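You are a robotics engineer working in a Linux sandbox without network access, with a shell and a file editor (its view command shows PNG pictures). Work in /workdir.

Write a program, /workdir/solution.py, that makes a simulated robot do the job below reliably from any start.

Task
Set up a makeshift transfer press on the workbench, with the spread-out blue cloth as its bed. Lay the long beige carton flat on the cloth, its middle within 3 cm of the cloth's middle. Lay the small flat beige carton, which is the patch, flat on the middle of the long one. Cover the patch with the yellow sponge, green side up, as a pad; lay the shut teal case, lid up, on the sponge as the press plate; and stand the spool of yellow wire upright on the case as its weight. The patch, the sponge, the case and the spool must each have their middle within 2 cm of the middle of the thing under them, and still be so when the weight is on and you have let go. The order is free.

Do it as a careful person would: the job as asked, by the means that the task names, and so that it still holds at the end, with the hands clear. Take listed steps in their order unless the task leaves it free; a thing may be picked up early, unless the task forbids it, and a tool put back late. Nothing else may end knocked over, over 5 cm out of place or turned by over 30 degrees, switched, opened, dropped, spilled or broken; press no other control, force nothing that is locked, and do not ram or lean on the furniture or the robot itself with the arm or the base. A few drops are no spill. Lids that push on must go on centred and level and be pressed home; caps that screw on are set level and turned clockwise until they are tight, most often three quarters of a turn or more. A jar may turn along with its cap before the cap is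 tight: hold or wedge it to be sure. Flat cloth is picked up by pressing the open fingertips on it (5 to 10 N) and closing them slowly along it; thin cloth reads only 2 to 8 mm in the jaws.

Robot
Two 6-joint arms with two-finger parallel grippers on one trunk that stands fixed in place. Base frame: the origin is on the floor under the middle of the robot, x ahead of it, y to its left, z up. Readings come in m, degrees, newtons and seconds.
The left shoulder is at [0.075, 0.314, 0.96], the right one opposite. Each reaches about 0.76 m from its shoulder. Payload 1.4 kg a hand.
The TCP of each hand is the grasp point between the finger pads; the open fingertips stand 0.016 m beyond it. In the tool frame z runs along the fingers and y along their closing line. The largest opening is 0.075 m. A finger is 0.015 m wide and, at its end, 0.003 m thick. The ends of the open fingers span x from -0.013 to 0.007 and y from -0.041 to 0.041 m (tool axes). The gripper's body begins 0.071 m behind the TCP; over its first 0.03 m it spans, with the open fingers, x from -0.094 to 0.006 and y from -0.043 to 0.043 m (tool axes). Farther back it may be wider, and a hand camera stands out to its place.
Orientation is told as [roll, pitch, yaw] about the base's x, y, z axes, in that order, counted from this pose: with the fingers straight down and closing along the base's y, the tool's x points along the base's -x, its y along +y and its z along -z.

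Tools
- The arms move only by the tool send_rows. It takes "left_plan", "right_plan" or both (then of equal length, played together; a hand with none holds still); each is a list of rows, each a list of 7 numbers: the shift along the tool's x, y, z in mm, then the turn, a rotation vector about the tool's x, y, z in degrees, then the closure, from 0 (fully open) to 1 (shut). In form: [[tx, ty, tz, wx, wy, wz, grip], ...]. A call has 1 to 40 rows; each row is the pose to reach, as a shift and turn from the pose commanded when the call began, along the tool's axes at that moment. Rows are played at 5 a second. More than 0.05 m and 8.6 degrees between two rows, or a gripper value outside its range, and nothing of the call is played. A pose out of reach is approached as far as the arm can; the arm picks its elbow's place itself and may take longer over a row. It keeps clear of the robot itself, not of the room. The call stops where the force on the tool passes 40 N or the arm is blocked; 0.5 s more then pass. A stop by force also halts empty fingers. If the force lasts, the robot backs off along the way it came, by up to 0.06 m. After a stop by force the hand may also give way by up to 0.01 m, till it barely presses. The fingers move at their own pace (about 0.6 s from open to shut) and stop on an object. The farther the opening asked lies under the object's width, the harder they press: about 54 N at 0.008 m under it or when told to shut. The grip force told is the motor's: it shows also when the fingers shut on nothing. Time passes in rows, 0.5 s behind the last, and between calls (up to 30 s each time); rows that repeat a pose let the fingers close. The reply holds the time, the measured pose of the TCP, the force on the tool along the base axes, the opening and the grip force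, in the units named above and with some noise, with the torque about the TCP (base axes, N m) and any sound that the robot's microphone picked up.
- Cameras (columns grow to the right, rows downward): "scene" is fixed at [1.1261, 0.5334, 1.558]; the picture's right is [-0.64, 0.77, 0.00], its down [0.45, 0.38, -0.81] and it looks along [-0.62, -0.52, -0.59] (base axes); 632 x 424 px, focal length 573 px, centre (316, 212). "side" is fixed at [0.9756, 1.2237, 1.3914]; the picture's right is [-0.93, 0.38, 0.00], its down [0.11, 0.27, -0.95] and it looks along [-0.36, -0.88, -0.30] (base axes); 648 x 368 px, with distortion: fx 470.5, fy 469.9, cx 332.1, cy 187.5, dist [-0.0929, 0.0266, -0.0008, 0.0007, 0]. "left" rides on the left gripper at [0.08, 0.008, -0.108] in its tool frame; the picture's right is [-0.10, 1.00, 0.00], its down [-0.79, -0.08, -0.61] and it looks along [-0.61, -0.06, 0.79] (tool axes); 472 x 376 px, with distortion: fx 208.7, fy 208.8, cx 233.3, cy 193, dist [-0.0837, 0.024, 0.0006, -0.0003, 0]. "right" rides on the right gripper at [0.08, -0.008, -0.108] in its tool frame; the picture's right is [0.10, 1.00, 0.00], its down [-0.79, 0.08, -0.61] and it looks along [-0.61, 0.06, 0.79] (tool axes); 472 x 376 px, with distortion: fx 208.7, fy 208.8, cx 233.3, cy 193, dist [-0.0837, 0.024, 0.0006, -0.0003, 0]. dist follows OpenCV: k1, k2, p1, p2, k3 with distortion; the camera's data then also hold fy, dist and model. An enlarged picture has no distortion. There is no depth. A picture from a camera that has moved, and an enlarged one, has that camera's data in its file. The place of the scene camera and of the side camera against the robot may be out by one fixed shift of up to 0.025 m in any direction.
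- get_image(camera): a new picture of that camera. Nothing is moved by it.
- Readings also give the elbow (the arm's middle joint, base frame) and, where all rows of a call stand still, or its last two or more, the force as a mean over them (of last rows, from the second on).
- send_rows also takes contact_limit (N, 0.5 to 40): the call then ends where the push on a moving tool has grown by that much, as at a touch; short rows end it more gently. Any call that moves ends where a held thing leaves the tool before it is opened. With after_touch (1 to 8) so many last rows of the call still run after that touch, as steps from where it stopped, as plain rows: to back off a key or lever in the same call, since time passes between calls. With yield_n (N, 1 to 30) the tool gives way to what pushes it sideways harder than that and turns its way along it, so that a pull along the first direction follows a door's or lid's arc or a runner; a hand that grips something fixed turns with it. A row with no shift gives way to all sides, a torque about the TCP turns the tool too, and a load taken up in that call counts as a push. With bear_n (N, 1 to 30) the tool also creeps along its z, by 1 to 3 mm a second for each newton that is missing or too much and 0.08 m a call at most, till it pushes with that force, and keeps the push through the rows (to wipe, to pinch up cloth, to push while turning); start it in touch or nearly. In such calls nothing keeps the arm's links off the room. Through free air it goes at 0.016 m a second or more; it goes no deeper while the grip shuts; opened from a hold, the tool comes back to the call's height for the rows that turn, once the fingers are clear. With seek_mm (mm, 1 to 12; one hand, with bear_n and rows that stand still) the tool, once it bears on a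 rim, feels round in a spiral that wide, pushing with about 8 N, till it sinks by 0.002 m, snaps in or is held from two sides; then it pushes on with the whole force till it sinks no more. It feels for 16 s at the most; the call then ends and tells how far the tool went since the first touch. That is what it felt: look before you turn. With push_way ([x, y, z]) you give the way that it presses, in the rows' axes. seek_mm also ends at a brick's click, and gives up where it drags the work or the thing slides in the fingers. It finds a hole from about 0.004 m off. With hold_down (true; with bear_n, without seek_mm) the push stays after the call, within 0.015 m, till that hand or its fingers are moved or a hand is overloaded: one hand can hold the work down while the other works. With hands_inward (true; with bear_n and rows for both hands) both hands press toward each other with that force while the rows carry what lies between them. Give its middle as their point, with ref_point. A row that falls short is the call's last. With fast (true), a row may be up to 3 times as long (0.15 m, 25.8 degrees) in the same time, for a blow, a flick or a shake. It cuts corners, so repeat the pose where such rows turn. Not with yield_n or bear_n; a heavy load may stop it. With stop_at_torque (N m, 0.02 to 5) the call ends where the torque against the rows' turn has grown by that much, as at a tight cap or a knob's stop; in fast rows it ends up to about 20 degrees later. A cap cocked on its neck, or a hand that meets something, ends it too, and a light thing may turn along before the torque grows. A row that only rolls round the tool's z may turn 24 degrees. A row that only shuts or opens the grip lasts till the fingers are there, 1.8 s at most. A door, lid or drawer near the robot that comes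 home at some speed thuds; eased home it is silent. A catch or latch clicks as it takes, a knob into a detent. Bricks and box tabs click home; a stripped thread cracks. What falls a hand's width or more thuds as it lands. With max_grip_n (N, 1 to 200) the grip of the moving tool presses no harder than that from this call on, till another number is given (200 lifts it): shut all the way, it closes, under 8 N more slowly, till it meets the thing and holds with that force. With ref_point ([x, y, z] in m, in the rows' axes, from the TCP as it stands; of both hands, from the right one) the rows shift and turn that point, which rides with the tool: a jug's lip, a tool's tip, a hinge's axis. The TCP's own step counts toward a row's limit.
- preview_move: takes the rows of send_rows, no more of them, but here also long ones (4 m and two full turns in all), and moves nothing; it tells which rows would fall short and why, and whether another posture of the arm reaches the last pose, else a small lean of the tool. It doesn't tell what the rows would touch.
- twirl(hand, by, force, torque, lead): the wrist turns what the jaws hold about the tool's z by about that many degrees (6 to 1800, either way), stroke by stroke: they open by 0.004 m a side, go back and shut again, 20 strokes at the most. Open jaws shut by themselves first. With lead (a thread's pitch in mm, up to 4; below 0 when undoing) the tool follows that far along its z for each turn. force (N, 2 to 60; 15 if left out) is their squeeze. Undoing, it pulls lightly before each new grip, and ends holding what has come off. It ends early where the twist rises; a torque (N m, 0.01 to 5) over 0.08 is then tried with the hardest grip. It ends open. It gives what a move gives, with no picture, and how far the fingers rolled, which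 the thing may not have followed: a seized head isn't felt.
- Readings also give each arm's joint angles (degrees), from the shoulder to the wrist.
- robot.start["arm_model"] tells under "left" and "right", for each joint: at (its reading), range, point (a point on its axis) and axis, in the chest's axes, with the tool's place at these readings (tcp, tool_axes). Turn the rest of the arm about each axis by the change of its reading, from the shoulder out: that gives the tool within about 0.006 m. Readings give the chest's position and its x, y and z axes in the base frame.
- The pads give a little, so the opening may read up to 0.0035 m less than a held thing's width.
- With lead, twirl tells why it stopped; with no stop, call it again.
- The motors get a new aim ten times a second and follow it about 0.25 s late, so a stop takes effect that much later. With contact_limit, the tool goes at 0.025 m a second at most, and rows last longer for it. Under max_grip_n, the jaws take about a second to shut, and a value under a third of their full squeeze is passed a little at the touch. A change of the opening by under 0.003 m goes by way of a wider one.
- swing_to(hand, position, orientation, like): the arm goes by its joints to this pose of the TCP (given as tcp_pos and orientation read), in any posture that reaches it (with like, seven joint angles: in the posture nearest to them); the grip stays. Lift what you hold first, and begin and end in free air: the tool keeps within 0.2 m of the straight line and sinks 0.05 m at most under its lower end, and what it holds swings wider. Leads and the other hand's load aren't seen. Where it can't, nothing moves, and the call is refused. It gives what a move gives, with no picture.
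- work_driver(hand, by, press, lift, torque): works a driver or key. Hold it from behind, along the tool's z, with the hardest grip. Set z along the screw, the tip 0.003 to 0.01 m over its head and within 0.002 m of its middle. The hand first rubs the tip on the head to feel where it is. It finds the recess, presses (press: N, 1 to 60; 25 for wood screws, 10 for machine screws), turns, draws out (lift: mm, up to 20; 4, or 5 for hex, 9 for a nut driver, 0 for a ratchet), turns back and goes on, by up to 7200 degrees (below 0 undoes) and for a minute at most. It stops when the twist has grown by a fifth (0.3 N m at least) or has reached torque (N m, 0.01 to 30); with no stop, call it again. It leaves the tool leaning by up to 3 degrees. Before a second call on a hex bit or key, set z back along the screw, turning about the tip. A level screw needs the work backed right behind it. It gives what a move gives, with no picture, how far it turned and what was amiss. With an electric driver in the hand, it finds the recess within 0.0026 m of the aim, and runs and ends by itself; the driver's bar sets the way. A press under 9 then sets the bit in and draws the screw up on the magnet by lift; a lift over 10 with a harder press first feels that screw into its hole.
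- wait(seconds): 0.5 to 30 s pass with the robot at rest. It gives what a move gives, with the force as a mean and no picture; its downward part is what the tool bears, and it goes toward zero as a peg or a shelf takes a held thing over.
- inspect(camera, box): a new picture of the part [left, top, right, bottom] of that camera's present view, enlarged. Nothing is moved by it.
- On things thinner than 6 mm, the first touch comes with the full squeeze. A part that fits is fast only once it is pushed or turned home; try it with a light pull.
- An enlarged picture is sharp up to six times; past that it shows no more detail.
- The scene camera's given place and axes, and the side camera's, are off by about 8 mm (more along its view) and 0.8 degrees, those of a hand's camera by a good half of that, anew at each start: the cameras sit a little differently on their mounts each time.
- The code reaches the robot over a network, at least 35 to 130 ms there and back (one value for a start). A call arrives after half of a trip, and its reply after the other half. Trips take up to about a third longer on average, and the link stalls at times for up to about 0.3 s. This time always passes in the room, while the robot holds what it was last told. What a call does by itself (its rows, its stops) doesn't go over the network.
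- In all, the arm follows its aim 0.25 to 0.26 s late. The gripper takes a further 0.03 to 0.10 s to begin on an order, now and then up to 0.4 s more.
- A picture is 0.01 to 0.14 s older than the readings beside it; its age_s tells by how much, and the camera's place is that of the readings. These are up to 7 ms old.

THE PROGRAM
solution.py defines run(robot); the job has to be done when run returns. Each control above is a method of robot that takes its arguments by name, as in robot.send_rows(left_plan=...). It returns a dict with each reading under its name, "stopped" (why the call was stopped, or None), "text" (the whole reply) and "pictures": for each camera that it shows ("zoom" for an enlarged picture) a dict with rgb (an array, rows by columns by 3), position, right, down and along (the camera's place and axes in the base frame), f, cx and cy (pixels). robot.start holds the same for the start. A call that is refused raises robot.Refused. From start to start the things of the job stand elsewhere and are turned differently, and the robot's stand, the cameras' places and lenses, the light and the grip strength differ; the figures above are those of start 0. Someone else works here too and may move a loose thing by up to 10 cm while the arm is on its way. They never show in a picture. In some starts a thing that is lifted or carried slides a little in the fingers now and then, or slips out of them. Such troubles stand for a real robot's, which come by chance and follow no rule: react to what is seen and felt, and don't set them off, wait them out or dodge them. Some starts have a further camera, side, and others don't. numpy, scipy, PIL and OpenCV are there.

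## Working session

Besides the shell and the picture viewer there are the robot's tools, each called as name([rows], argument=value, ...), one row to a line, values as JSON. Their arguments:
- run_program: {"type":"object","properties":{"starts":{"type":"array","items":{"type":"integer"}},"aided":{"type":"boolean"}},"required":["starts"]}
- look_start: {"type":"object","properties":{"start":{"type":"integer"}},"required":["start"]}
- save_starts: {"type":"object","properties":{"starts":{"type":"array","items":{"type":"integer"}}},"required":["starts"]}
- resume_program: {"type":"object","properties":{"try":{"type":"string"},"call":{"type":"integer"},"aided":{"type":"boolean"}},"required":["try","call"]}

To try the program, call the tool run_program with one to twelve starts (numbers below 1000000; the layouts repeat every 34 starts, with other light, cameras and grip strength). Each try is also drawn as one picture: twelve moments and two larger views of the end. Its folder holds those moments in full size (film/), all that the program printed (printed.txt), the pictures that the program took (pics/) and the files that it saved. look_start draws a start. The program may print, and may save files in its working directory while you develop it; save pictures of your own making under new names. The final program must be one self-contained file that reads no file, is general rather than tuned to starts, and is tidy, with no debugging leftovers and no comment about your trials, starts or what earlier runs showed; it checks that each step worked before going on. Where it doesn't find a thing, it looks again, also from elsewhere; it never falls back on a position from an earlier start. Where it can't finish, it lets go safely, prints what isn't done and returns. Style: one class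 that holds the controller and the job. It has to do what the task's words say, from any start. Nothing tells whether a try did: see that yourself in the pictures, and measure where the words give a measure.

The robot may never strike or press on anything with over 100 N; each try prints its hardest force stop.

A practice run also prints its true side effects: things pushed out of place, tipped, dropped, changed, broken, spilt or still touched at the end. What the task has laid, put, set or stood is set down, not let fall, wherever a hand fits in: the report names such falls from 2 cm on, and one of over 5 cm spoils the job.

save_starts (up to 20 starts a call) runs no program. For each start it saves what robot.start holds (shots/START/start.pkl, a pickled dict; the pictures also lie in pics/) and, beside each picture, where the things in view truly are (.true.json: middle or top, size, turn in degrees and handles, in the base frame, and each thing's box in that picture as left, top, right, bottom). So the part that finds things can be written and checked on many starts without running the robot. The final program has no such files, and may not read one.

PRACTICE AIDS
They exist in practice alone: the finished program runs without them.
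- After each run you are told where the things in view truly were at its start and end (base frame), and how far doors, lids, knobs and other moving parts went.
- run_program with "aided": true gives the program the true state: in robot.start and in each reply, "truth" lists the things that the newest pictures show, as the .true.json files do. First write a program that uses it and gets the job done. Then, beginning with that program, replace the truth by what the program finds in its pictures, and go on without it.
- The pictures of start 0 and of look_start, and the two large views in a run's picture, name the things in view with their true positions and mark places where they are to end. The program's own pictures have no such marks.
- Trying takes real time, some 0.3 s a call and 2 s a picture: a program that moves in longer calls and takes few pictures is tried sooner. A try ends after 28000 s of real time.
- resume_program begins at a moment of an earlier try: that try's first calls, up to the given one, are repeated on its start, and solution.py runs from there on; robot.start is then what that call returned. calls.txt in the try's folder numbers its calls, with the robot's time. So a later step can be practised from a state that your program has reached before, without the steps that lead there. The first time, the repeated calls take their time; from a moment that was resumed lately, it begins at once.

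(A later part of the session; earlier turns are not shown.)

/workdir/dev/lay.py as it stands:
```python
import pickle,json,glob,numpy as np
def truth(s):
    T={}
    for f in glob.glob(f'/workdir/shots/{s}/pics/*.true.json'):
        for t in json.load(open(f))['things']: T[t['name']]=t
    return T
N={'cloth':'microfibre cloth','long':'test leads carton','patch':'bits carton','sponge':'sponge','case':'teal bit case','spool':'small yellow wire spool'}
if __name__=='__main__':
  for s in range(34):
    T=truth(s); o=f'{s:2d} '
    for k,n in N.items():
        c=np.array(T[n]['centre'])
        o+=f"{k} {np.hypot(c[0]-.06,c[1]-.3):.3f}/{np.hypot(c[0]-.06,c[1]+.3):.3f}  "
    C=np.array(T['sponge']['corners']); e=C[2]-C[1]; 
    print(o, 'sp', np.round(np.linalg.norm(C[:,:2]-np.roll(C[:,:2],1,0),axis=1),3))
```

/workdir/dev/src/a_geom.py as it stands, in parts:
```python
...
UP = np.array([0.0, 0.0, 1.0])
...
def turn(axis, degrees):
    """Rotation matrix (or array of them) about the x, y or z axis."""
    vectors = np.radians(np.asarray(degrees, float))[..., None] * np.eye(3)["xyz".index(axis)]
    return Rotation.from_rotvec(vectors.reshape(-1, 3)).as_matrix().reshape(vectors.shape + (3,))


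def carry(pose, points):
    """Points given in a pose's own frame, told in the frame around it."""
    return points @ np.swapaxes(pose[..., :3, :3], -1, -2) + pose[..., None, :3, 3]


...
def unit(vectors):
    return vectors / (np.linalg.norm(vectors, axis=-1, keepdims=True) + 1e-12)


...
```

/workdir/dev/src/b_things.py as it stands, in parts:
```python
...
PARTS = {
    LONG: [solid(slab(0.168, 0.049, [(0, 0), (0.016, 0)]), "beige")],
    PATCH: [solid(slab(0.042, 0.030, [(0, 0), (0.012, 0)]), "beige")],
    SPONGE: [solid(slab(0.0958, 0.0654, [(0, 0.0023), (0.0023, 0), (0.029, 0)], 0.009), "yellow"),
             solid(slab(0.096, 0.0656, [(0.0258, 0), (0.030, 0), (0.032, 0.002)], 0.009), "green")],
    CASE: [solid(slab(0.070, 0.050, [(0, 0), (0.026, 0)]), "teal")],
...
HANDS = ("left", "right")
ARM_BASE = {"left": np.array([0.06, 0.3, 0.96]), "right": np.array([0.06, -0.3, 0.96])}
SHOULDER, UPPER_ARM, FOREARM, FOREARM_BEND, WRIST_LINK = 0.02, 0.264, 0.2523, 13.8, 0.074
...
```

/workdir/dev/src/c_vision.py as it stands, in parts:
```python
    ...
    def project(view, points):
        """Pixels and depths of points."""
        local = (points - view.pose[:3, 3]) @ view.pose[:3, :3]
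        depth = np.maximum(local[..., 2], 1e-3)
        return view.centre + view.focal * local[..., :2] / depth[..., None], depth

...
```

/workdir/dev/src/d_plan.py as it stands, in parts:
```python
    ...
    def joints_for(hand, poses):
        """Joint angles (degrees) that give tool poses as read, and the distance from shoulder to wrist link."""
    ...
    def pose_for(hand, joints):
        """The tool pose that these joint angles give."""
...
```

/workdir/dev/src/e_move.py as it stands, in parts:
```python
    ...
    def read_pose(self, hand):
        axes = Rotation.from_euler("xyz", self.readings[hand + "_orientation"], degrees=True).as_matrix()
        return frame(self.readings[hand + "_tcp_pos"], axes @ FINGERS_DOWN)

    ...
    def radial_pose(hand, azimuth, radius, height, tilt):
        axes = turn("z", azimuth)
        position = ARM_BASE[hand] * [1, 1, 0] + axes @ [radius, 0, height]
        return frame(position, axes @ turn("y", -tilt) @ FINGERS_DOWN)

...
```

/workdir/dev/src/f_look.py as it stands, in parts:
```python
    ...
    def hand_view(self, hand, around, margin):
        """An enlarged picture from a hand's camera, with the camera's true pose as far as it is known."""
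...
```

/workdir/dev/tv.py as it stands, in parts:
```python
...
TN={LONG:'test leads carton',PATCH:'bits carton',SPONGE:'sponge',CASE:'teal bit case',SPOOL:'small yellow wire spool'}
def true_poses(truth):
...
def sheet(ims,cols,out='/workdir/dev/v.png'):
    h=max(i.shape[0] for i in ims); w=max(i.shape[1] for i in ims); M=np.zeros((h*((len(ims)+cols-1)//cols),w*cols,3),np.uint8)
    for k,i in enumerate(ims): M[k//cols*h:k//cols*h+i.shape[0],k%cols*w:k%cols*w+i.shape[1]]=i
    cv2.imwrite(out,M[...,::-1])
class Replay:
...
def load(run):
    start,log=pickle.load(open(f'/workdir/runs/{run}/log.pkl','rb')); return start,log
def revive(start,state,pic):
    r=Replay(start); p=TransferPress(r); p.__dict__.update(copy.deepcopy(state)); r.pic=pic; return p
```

View /workdir/dev/v.png

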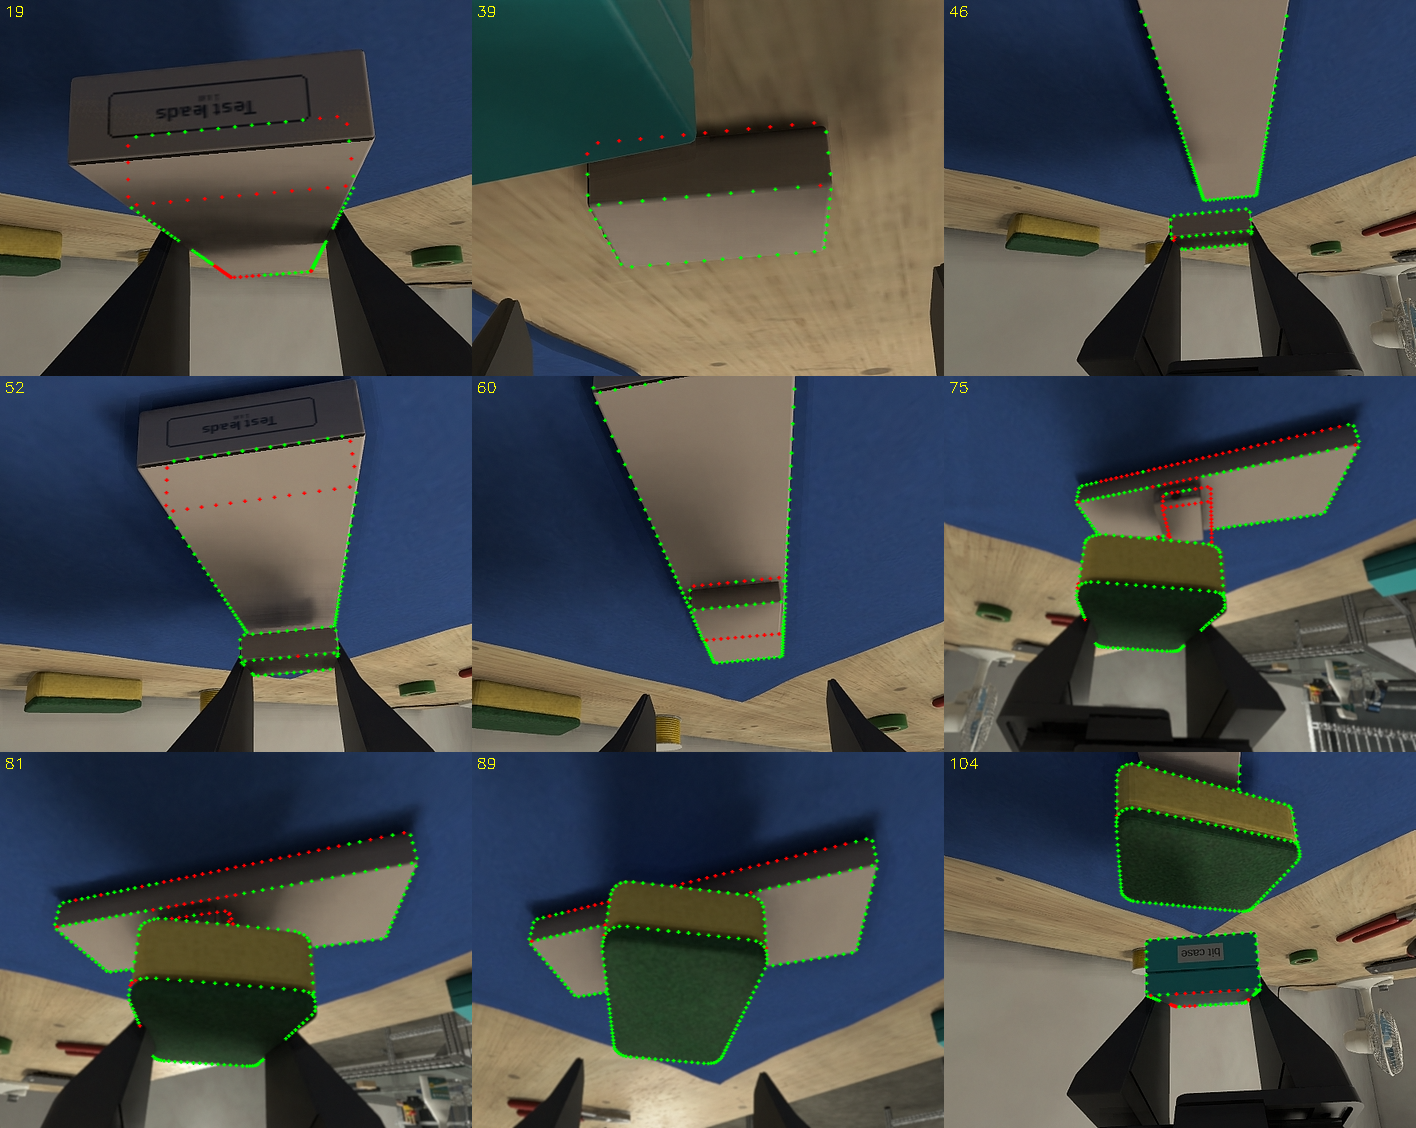

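View /workdir/dev/v2.png

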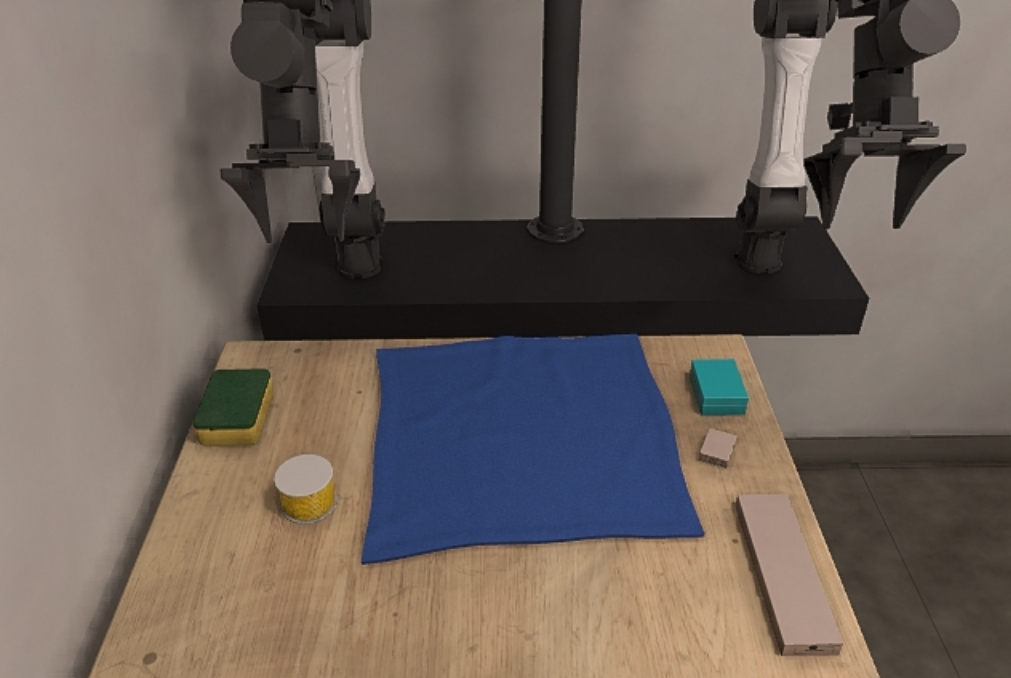

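```bash
cd /workdir/dev; python lay.py | cut -c1-125; cat > top.py <<'EOF'
from tv import *
from lay import truth
ims=[]; S=210
for s in range(34):
    T=truth(s); B=true_poses(T.values()); im=np.full((int(1.0*S),int(1.25*S),3),255,np.uint8)
    px=lambda q:np.int32(np.c_[(0.55-np.atleast_2d(q)[:,1])*S,(1.0-np.atleast_2d(q)[:,0])*S]*8)
    for b in ARM_BASE.values():
        cv2.circle(im,tuple(px(b)[0]),int(.70*S*8),(200,200,200),1,cv2.LINE_AA,3); cv2.circle(im,tuple(px(b)[0]),24,(0,0,0),-1,cv2.LINE_AA,3)
    for n,t in T.items():
        if n in TN.values() or n=='bit case lid': continue
        if 'corners' in t: cv2.polylines(im,[px(np.array(t['corners']))],True,(0,0,255),1,cv2.LINE_AA,3)
        elif 'centre' in t: cv2.circle(im,tuple(px(t['centre'])[0]),20,(255,0,255),-1,cv2.LINE_AA,3)
    for n,c in zip(LAYERS,[(170,130,110),(255,0,0),(0,130,0),(0,190,190),(220,190,0)]):
        cv2.fillConvexPoly(im,cv2.convexHull(px(carry(B[n],PARTS[n][0].corners))),c,cv2.LINE_AA,3)
    cv2.putText(im,str(s),(4,16),0,.5,(0,0,0)); im[-1]=0; im[:,-1]=0; ims.append(im)
sheet(ims,6)
EOF
python top.py; python -c "
from lay import *
T=truth(0); print(list(T)); print(T['microfibre cloth']); print(T['small yellow wire spool'])"
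```

```text
 0 cloth 0.552/0.556  long 0.487/0.814  patch 0.325/0.621  sponge 0.875/0.737  case 0.321/0.499  spool 0.768/0.627   sp [0.09
 1 cloth 0.555/0.474  long 0.720/0.774  patch 0.521/0.663  sponge 0.820/0.434  case 0.411/0.596  spool 0.892/0.670   sp [0.09
 2 cloth 0.626/0.434  long 0.681/0.707  patch 0.561/0.606  sponge 0.868/0.397  case 0.472/0.537  spool 0.905/0.657   sp [0.09
 3 cloth 0.555/0.474  long 0.660/0.770  patch 0.496/0.697  sponge 0.758/0.364  case 0.391/0.582  spool 0.934/0.646   sp [0.09
 4 cloth 0.593/0.521  long 0.549/0.826  patch 0.396/0.631  sponge 0.870/0.616  case 0.367/0.472  spool 0.863/0.764   sp [0.09
 5 cloth 0.633/0.564  long 0.778/0.911  patch 0.612/0.722  sponge 0.815/0.501  case 0.532/0.685  spool 0.934/0.691   sp [0.09
 6 cloth 0.555/0.474  long 0.662/0.798  patch 0.668/0.740  sponge 0.846/0.514  case 0.454/0.626  spool 0.896/0.646   sp [0.09
 7 cloth 0.593/0.518  long 0.617/0.780  patch 0.452/0.662  sponge 0.863/0.524  case 0.395/0.585  spool 0.841/0.589   sp [0.09
 8 cloth 0.555/0.474  long 0.626/0.766  patch 0.480/0.627  sponge 0.787/0.394  case 0.387/0.580  spool 0.779/0.515   sp [0.09
 9 cloth 0.787/0.420  long 0.828/0.715  patch 0.674/0.500  sponge 1.071/0.580  case 0.590/0.417  spool 1.173/0.727   sp [0.09
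10 cloth 0.633/0.564  long 0.774/0.905  patch 0.632/0.796  sponge 0.770/0.455  case 0.536/0.688  spool 0.924/0.764   sp [0.09
11 cloth 0.555/0.474  long 0.630/0.748  patch 0.505/0.643  sponge 0.709/0.354  case 0.419/0.601  spool 0.951/0.692   sp [0.09
12 cloth 0.555/0.474  long 0.632/0.752  patch 0.502/0.638  sponge 0.728/0.325  case 0.405/0.592  spool 0.881/0.630   sp [0.09
13 cloth 0.633/0.564  long 0.642/0.805  patch 0.537/0.674  sponge 0.763/0.450  case 0.448/0.622  spool 0.900/0.648   sp [0.09
14 cloth 0.555/0.474  long 0.721/0.849  patch 0.490/0.628  sponge 0.673/0.321  case 0.383/0.576  spool 0.878/0.619   sp [0.09
15 cloth 0.593/0.518  long 0.754/0.892  patch 0.522/0.705  sponge 0.785/0.394  case 0.460/0.631  spool 0.909/0.594   sp [0.09
16 cloth 0.555/0.474  long 0.606/0.736  patch 0.462/0.660  sponge 0.828/0.447  case 0.360/0.562  spool 0.711/0.407   sp [0.09
17 cloth 0.633/0.564  long 0.654/0.810  patch 0.514/0.665  sponge 0.869/0.556  case 0.442/0.618  spool 0.965/0.683   sp [0.09
18 cloth 0.625/0.498  long 0.775/0.875  patch 0.575/0.665  sponge 0.903/0.537  case 0.468/0.587  spool 0.980/0.664   sp [0.09
19 cloth 0.555/0.474  long 0.627/0.749  patch 0.363/0.598  sponge 0.758/0.390  case 0.302/0.527  spool 0.812/0.541   sp [0.09
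20 cloth 0.633/0.564  long 0.691/0.802  patch 0.674/0.827  sponge 0.745/0.427  case 0.484/0.648  spool 0.982/0.684   sp [0.09
21 cloth 0.552/0.556  long 0.543/0.878  patch 0.380/0.601  sponge 0.849/0.624  case 0.324/0.513  spool 0.851/0.747   sp [0.08
22 cloth 0.625/0.498  long 0.778/0.810  patch 0.586/0.709  sponge 0.955/0.602  case 0.505/0.617  spool 0.941/0.659   sp [0.09
23 cloth 0.593/0.518  long 0.669/0.780  patch 0.515/0.679  sponge 0.792/0.456  case 0.442/0.618  spool 0.858/0.576   sp [0.09
24 cloth 0.555/0.474  long 0.655/0.788  patch 0.533/0.703  sponge 0.864/0.547  case 0.418/0.601  spool 0.889/0.664   sp [0.09
25 cloth 0.555/0.474  long 0.610/0.758  patch 0.449/0.634  sponge 0.766/0.405  case 0.369/0.567  spool 0.874/0.576   sp [0.09
26 cloth 0.626/0.434  long 0.732/0.762  patch 0.627/0.661  sponge 0.789/0.326  case 0.461/0.527  spool 0.919/0.635   sp [0.09
27 cloth 0.593/0.518  long 0.668/0.788  patch 0.504/0.652  sponge 0.799/0.414  case 0.432/0.610  spool 0.878/0.594   sp [0.09
28 cloth 0.593/0.518  long 0.661/0.790  patch 0.529/0.689  sponge 0.785/0.512  case 0.460/0.631  spool 0.958/0.728   sp [0.09
29 cloth 0.663/0.545  long 0.775/0.870  patch 0.631/0.711  sponge 0.830/0.450  case 0.459/0.581  spool 0.911/0.571   sp [0.09
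30 cloth 0.593/0.521  long 0.539/0.861  patch 0.397/0.565  sponge 0.809/0.614  case 0.371/0.497  spool 0.939/0.775   sp [0.09
31 cloth 0.555/0.474  long 0.690/0.815  patch 0.471/0.616  sponge 0.799/0.449  case 0.384/0.578  spool 0.868/0.666   sp [0.09
32 cloth 0.555/0.474  long 0.622/0.761  patch 0.492/0.643  sponge 0.704/0.303  case 0.360/0.561  spool 0.847/0.635   sp [0.09
33 cloth 0.555/0.474  long 0.692/0.801  patch 0.532/0.663  sponge 0.881/0.556  case 0.450/0.623  spool 0.884/0.692   sp [0.09
['test leads carton', 'microfibre cloth', 'bits carton', 'sponge', 'teal bit case', 'small yellow wire spool', 'bit case lid']
{'name': 'microfibre cloth', 'centre': [0.526, 0.004, 0.903], 'corners': [[0.301, -0.011, 0.903], [0.547, -0.22, 0.905], [0.762, 0.021, 0.903], [0.515, 0.231, 0.904]], 'top_z': 0.906, 'own_corners': [[0.762, 0.021, 0.903], [0.515, 0.231, 0.904], [0.301, -0.011, 0.903], [0.547, -0.22, 0.905]], 'lies_open': 1.0, 'box': [-16, 334, 26, 392]}
{'name': 'small yellow wire spool', 'centre': [0.672, -0.164, 0.92], 'size': [0.056, 0.056, 0.04], 'yaw': -128.0, 'tilt': 0, 'foot_top_z': [0.9, 0.94]}
```

View /workdir/dev/v.png

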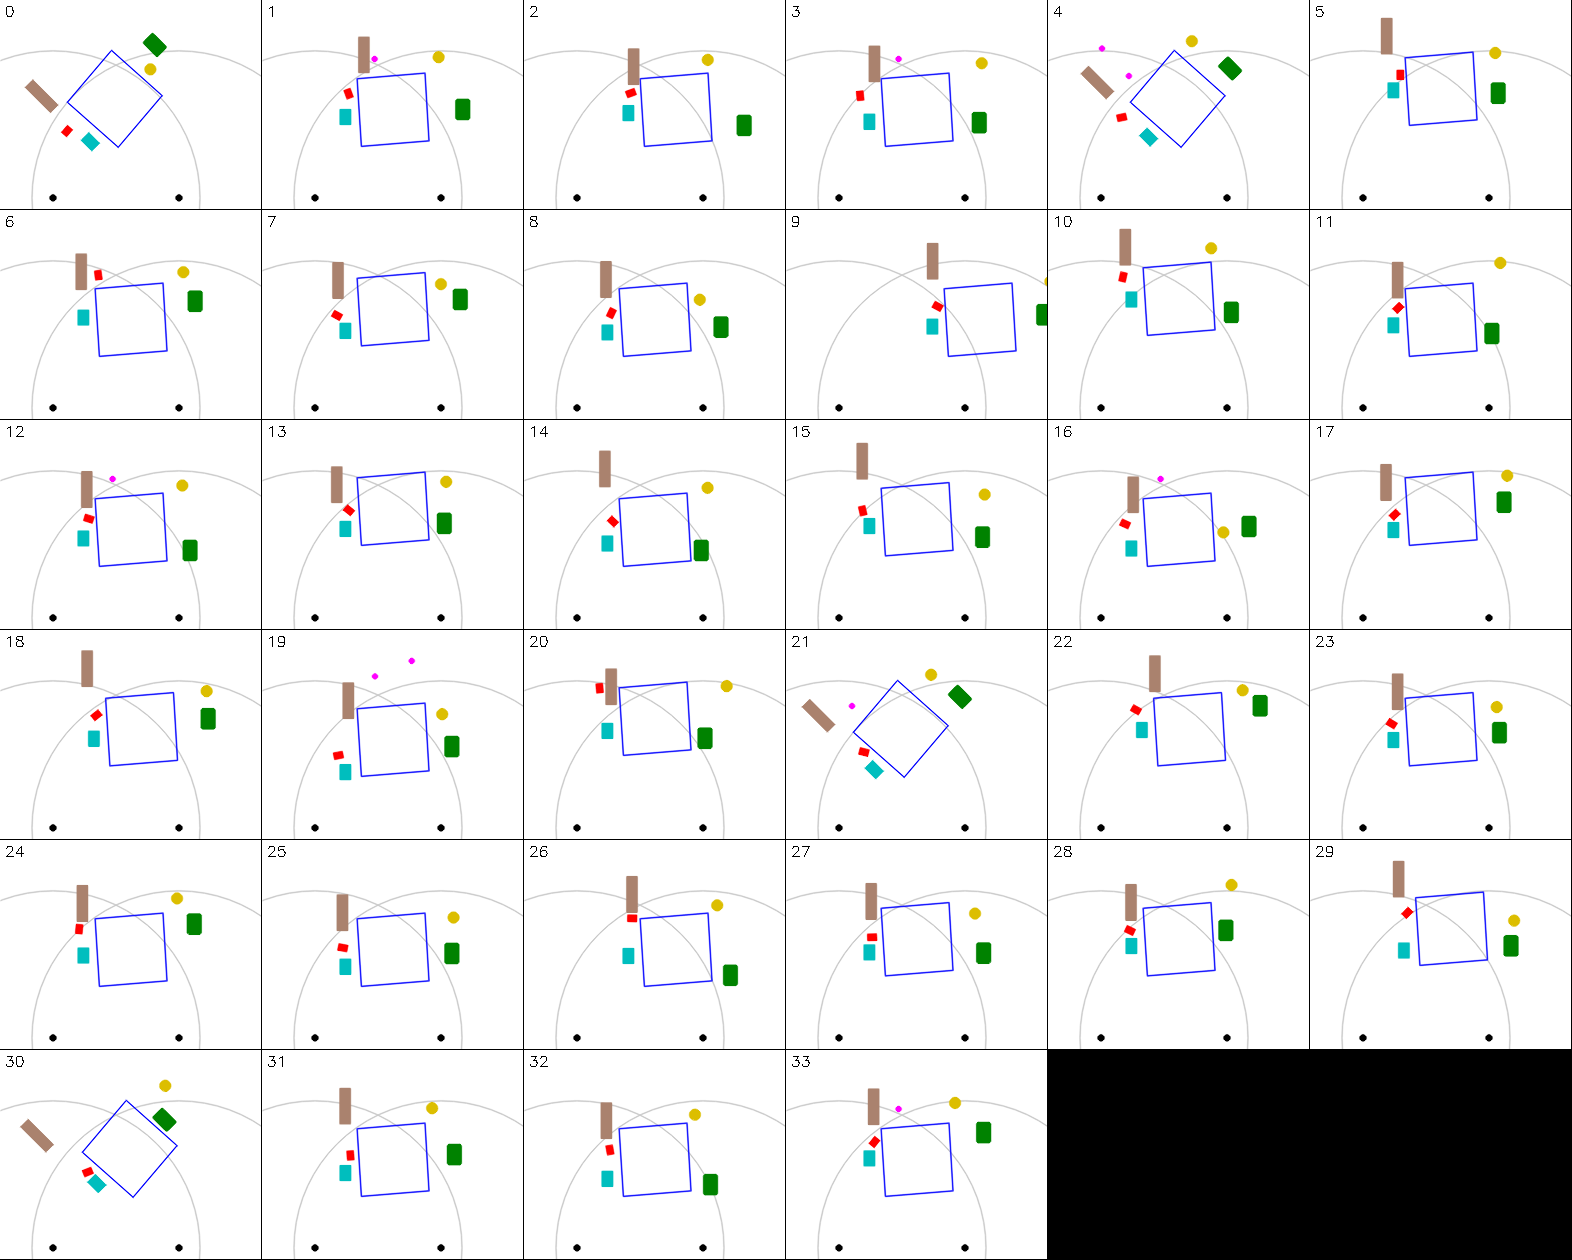

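```bash
cd /workdir/dev; cat > kp.py <<'EOF'
from tv import *
P=TransferPress
def jac(h,q):
    T=P.pose_for(h,q); J=np.zeros((6,6))
    for k in range(6):
        U=P.pose_for(h,q+np.eye(6)[k]*1e-3); J[:3,k]=(U-T)[:3,3]; J[3:,k]=Rotation.from_matrix(U[:3,:3]@T[:3,:3].T).as_rotvec()
    return J/np.radians(1e-3)
start,log=load('009_start25'); X=[];Y=[]
for kind,n,b,args,pic,truth,a in log:
    if kind=='survey': continue
    h=args[0]; p=revive(start,a,pic); q=p.joints_for(h,p.read_pose(h))[0]; qc=p.joints_for(h,p.aims[h])[0]
    w=np.r_[p.readings[h+'_contact_force'],p.readings[h+'_torque']]
    X.append(np.radians(q-qc)); Y.append(jac(h,q).T@w)
X=np.array(X);Y=np.array(Y)
for k in range(6):
    c=np.polyfit(X[:,k],Y[:,k],1); print(k,c,np.std(Y[:,k]-np.polyval(c,X[:,k])).round(3),np.degrees(X[:,k]).round(1))
print(a['readings']['right_joint angles'],q); print(start['arm_model']['left'])
EOF
python kp.py | cut -c1-1200
```

```text
0 [49.21  0.02] 0.258 [ 0.3 -0.2  0.3  0.2  0.2  0.3  0.3  0.4  0.3 -0.2  0.2 -0.3  0.1  0.3 -0.3 -0.  -0.1  0.3  0.2  0.4 -0.3 -0.1  0.3  0.2 -0.2  0.1  0.1]
1 [-15.23   0.53] 0.973 [-0.5 -0.3 -0.6  1.4  0.8  1.  -0.7 -0.5 -0.9 -0.   0.7  0.7  0.8 -0.4 -0.6 -0.5  0.6 -0.  -0.3 -0.6  1.2  0.8 -0.7 -1.2  1.3  1.  -0.3]
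2 [96.53  0.29] 1.305 [ 0.3 -0.2 -0.7  0.  -0.1  0.6  0.2 -0.6  1.   0.6  1.1 -0.2 -0.4 -0.6  0.4 -0.1  0.9 -0.9 -0.9  0.5  0.2  0.9  0.6  1.1 -0.1 -0.3  0.3]
3 [-40.45   0.53] 1.286 [-0.2  0.7  0.8  0.9  0.7 -0.5  0.7  0.9 -0.4  0.5 -0.8  0.2  0.4  0.7 -0.3 -0.2 -0.7  0.9  1.1 -0.   0.3 -0.5 -0.8 -0.4  0.3  1.  -0.4]
4 [-3.99  0.02] 0.1 [ 0.2 -0.1 -0.2  0.2 -0.5 -0.1 -0.4 -0.4  0.1 -0.6 -0.  -0.1  0.  -0.7  0.1 -0.4  0.2 -0.3 -0.3  0.1  0.2 -0.   0.3 -0.5 -0.   0.2 -0.3]
5 [7.71 0.01] 0.046 [ 0.2  0.3  0.2 -0.3 -0.2  0.5 -0.1  0.4 -0.1  0.1  0.   0.  -0.3  0.2 -0.  -0.1 -0.1  0.2  0.1 -0.2  0.1 -0.2  0.   0.5  0.3 -0.3  0.2]
[30.0, 21.5, 0.0, 59.2, 61.3, 87.9, -0.4] [29.99 21.5  59.21 61.3   2.12 -0.4 ]
{'at': [-0.28, 4.66, 0.0, 88.72, 86.65, 90.27, -0.27], 'range': [[-148.0, 173.0], [-88.0, 118.0], [0.0, 0.0], [2.0, 175.0], [-88.0, 88.0], [2.0, 178.0], [-118.0, 118.0]], 'point': [[0.06, 0.3, -0.0409], [0.08, 0.3001, 0.0], [0.08, 0.3001, 0.0], [0.1014, 0.3002, 0.2631], [0.3496, 0.3014, 0.3086], [0.389, 0.3016, 0.2346], [0.3495, 0.3016, 0.1993]], 'axis': [[0.0, 0.0, -1.0], [-0.0049, 1.0, 0.0], [0.0, 0.0, 0.0], [-0.0049, 1.0, 0.0], [-0.0049, 1.0, 0.0], [1.0, 0.0049, -0.0005], [0.0006, -0.0047, 1.0]], 'slides': [False, False, False, False, False, False, False], 'tcp': [0.3054, 0.3022, 0.0683], 'tool_axes': [[-1.0, -0.0001, 0.0006], [-0.0001, 1.0, 0.0047], [-0.0006, 0.0047, -1.0]]}
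```

```bash
cd /workdir/dev; cat > tint.py <<'EOF'
from tv import *
start,log=load('009_start25'); ims=[]
for kind,n,b,args,pic,truth,a in log:
    if n not in (11,13,39,19,52,75): continue
    p=revive(start,a,pic); v=p.hand_view(args[0],np.zeros((1,3)),0)
    im=cv2.resize(v.rgb.astype(np.uint8),None,fx=1,fy=1)
    pts={19:[(220,70),(100,130),(230,170),(230,220),(230,40),(30,100),(420,120)],52:[(250,20),(160,70),(250,120),(250,230),(110,100),(420,60)],75:[(300,82),(380,62),(350,110),(300,60),(238,115),(238,140)],39:[(280,165),(280,220),(300,120),(400,100),(300,330)]}.get(n,[])
    for x,y in pts: print(n,(x,y),v.tint[y-2:y+3,x-2:x+3].mean((0,1)))
    ims+= [im,np.uint8(255*np.dstack([v.likeness['beige'],v.likeness['white'],v.likeness['blue']]))]
sheet(ims,4)
EOF
python tint.py
```

```text
19 (220, 70) [-0.07  0.31 -1.05]
19 (100, 130) [-0.06  0.23 -1.07]
19 (230, 170) [-0.03  0.15 -0.37]
19 (230, 220) [-0.03  0.13 -1.12]
19 (230, 40) [-0.56  0.77 -1.45]
19 (30, 100) [-0.57  0.78 -1.56]
19 (420, 120) [-0.54  0.75 -0.91]
39 (280, 165) [ 0.    0.05 -1.19]
39 (280, 220) [-0.03  0.15 -0.33]
39 (300, 120) [ 0.04 -0.03 -1.31]
39 (400, 100) [ 0.02  0.01 -0.72]
39 (300, 330) [ 0.    0.01 -0.07]
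52 (250, 20) [-0.16  0.49 -1.36]
52 (160, 70) [-0.13  0.38 -1.  ]
52 (250, 120) [-0.03  0.15 -0.13]
52 (250, 230) [-0.05  0.22 -0.86]
52 (110, 100) [-0.52  0.78 -1.02]
52 (420, 60) [-0.51  0.76 -0.79]
75 (300, 82) [-0.07  0.28 -1.33]
75 (380, 62) [-0.07  0.29 -1.33]
75 (350, 110) [-0.04  0.15 -0.19]
75 (300, 60) [-0.61  0.78 -1.75]
75 (238, 115) [-0.03  0.23 -1.33]
75 (238, 140) [-0.03  0.14 -0.43]
```

View /workdir/dev/v.png

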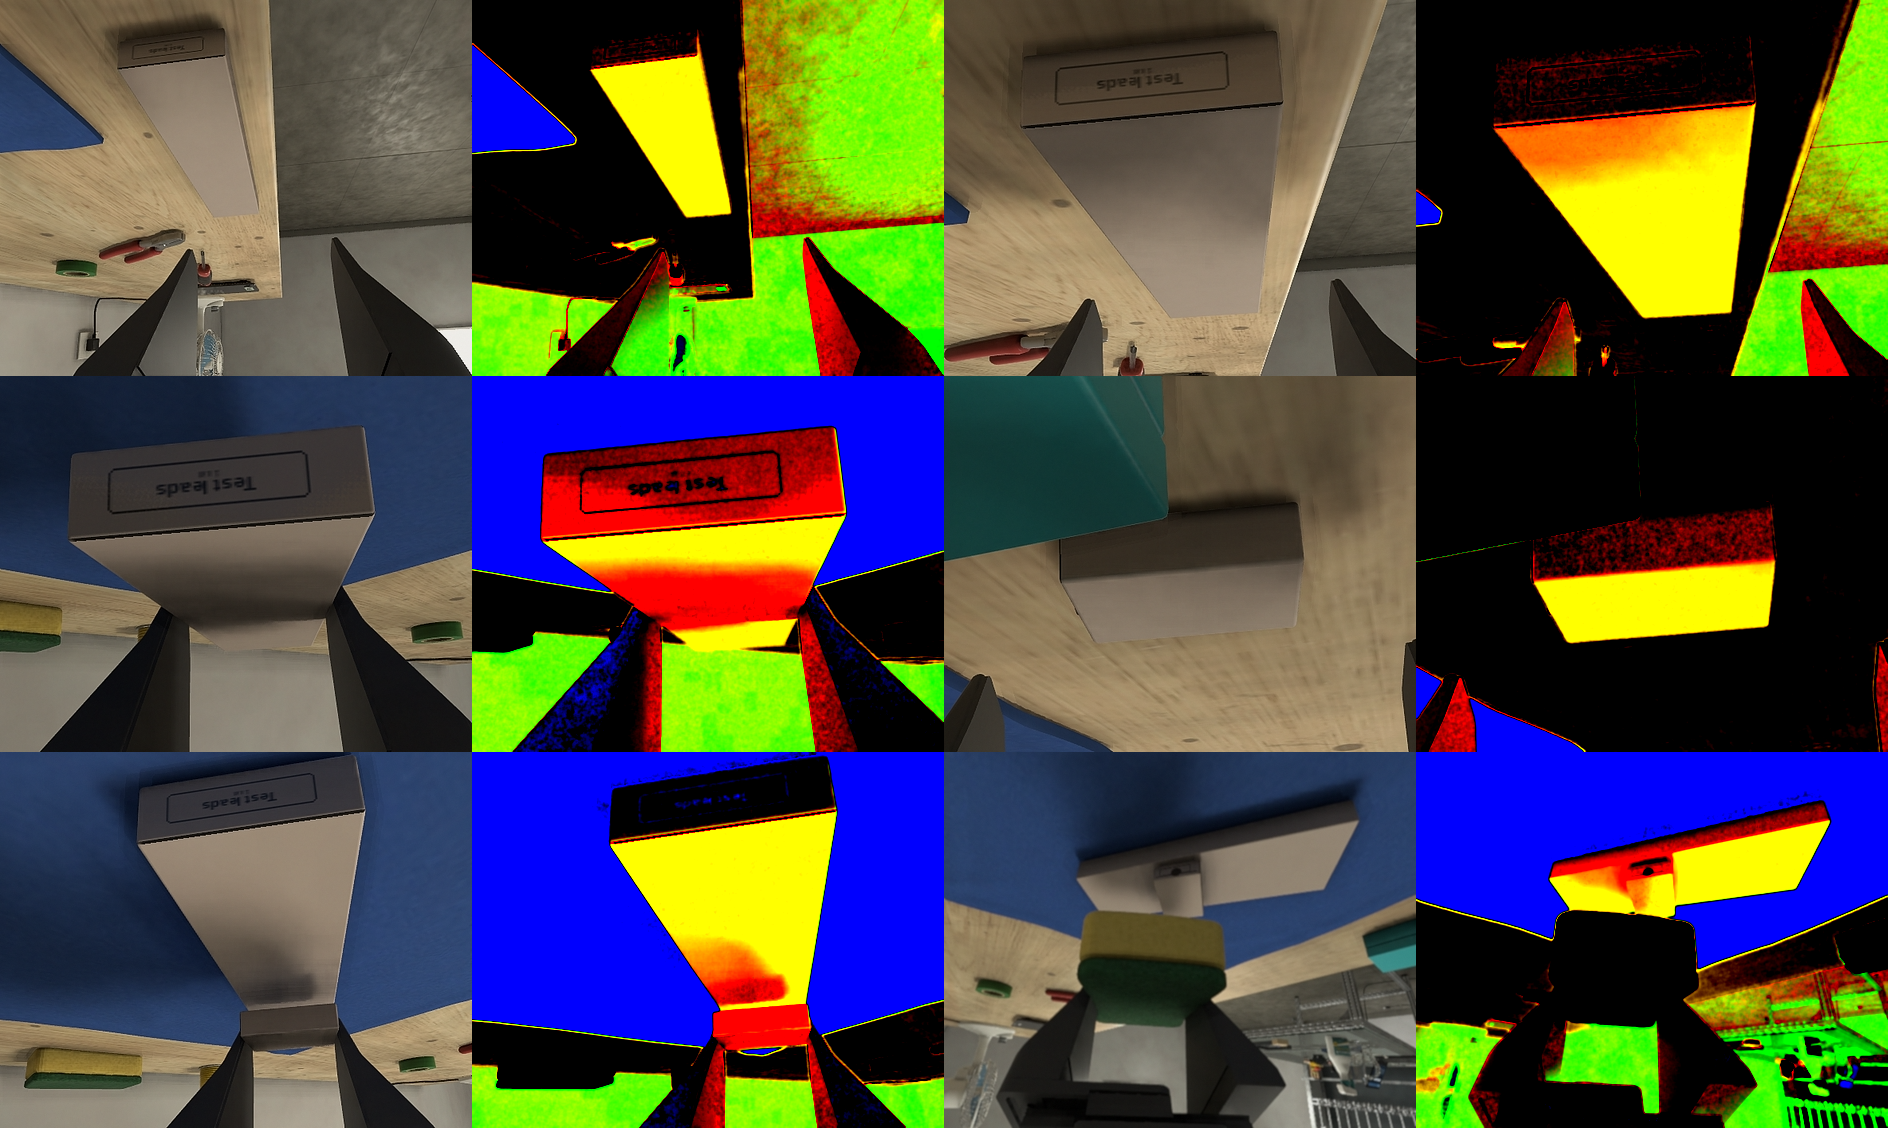

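```bash
cd /workdir/dev; cat > occ.py <<'EOF'
from tv import *
from lay import truth
P=TransferPress
def balls(hand,T):
    az,lean,elbow,flex,_,_=P.joints_for(hand,T)[0]
    links=[(90,SHOULDER),(lean,UPPER_ARM),(lean+elbow-FOREARM_BEND,FOREARM),(lean+elbow+flex,WRIST_LINK)]
    pts=ARM_BASE[hand]+np.cumsum([turn('z',az)@turn('y',a)@UP*l for a,l in links],0)
    pts=np.vstack([pts,carry(T,np.array([[0,0,-.02]]))])
    return np.vstack([np.linspace(a,b,8) for a,b in zip(pts,pts[1:])])
for s in range(40):
    st=pickle.load(open(f'/workdir/shots/{s}/start.pkl','rb')); p=P(Replay(st)); T=truth(s); B=true_poses(T.values()); eye=np.array(st['pictures']['scene']['position'])
    tg=np.array([B[n][:3,3] for n in LAYERS]+[T['microfibre cloth']['centre']]+T['microfibre cloth']['corners']); o=''
    for h in HANDS:
        b=balls(h,P.radial_pose(h,p.homes[h],.28,1.08,28)); r=unit(tg-eye); d=np.linalg.norm(np.cross((b-eye)[None],r[:,None]),axis=2).min(1)
        o+=f' {h[0]} home {p.homes[h]:4.0f} '+''.join(c if x<.075 else '.' for c,x in zip('LPSCOm1234',d))
    px=p.project(p.wholes['scene'],tg)[0]; sz=np.array(p.wholes['scene'].rgb.shape[1::-1]); print(s,eye,sz,o,'margin',np.minimum(px,sz-px).min(1).round().astype(int).min(),'side' in st['pictures'])
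EOF
python occ.py
```

```text
0 [1.13 0.53 1.56] [632 424]  l home   48 .......... r home    0 .......... margin 77 True
1 [ 1.24 -0.15  1.5 ] [632 424]  l home    0 .......... r home    0 .......... margin 77 True
2 [1.04 0.4  1.48] [632 424]  l home   -0 .......... r home  -42 .......... margin 56 True
3 [1.31 0.17 1.92] [632 424]  l home   -0 .......... r home    0 .......... margin 97 True
4 [0.85 0.52 1.73] [632 424]  l home    0 .......... r home    0 .......... margin 75 True
5 [ 1.33 -0.1   1.51] [632 424]  l home   -0 .......... r home   -0 .......... margin 78 True
6 [ 1.18 -0.29  1.51] [632 424]  l home   -0 .......... r home    0 .......... margin 42 True
7 [ 0.96 -0.15  1.71] [632 424]  l home    0 .......... r home   -0 .......... margin 27 True
8 [ 1.17 -0.09  1.52] [632 424]  l home    0 .......... r home   -1 .......... margin 79 True
9 [1.2  0.29 1.6 ] [632 424]  l home    0 .......... r home  -43 .......... margin 84 True
10 [0.96 0.48 1.65] [632 424]  l home   -0 .......... r home   -0 .......... margin 49 True
11 [0.86 0.59 1.57] [632 424]  l home   -0 .......... r home    0 .......... margin 63 True
12 [ 1.05 -0.23  1.64] [632 424]  l home    0 .......... r home   -0 .......... margin 47 True
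13 [1.05 0.31 1.6 ] [632 424]  l home    0 .......... r home   -0 .......... margin 64 True
14 [0.95 0.37 1.68] [632 424]  l home   -0 .......... r home    0 .......... margin 61 True
15 [0.89 0.57 1.63] [632 424]  l home    4 .......... r home   -1 .......... margin 48 True
16 [ 1.19 -0.22  1.95] [632 424]  l home    0 .......... r home    0 .......... margin 69 True
17 [0.94 0.3  1.73] [632 424]  l home    0 .......... r home   -1 .......... margin 60 True
18 [ 1.13 -0.01  1.72] [632 424]  l home    0 .......... r home    0 .......... margin 75 True
19 [ 1.02 -0.06  1.62] [632 424]  l home   -0 .......... r home   -0 .......... margin 79 True
20 [0.58 0.57 1.65] [632 424]  l home    1 .......... r home   -1 .......... margin 40 True
21 [0.92 0.77 2.  ] [632 424]  l home   -0 .......... r home   -0 .......... margin 71 True
22 [0.2  0.43 1.65] [632 424]  l home   -0 ...C..1... r home   -1 .......... margin 132 True
23 [0.89 0.39 1.64] [632 424]  l home   -0 .......... r home   -1 .......... margin 57 True
24 [ 0.95 -0.3   1.7 ] [632 424]  l home    0 .......... r home    0 .......... margin 56 True
25 [ 1.04 -0.01  1.68] [632 424]  l home    1 .......... r home    0 .......... margin 79 True
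26 [ 1.1  -0.32  1.65] [632 424]  l home    0 .......... r home  -42 .......... margin 53 True
27 [ 1.21 -0.29  1.49] [632 424]  l home    0 .......... r home    0 .......... margin 39 True
28 [ 1.27 -0.15  1.5 ] [632 424]  l home    0 .......... r home   -1 .......... margin 41 True
29 [1.2  0.11 1.61] [632 424]  l home   -0 .......... r home    1 .......... margin 70 True
30 [1.3  0.37 1.51] [632 424]  l home   43 .......... r home   -1 .......... margin 83 True
31 [0.99 0.47 1.45] [632 424]  l home   -0 .......... r home    0 .......... margin 54 True
32 [ 1.1  -0.24  1.57] [632 424]  l home    0 .......... r home   -0 .......... margin 49 True
33 [0.59 0.44 1.7 ] [632 424]  l home   -0 .......... r home    0 .......... margin 32 True
34 [1.1  0.27 1.72] [632 424]  l home   48 .......... r home   -0 .......... margin 42 True
35 [1.14 0.07 1.63] [632 424]  l home    0 .......... r home    0 .......... margin 76 True
36 [0.95 0.12 1.75] [632 424]  l home   -0 .......... r home  -43 .......... margin 67 True
37 [ 1.05 -0.09  1.72] [632 424]  l home    0 .......... r home   -0 .......... margin 80 True
38 [ 0.24 -0.54  1.67] [632 424]  l home    0 .......... r home   -0 ...C..1... margin 78 True
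39 [1.47 0.29 1.84] [632 424]  l home    0 .......... r home    0 .......... margin 72 True
```

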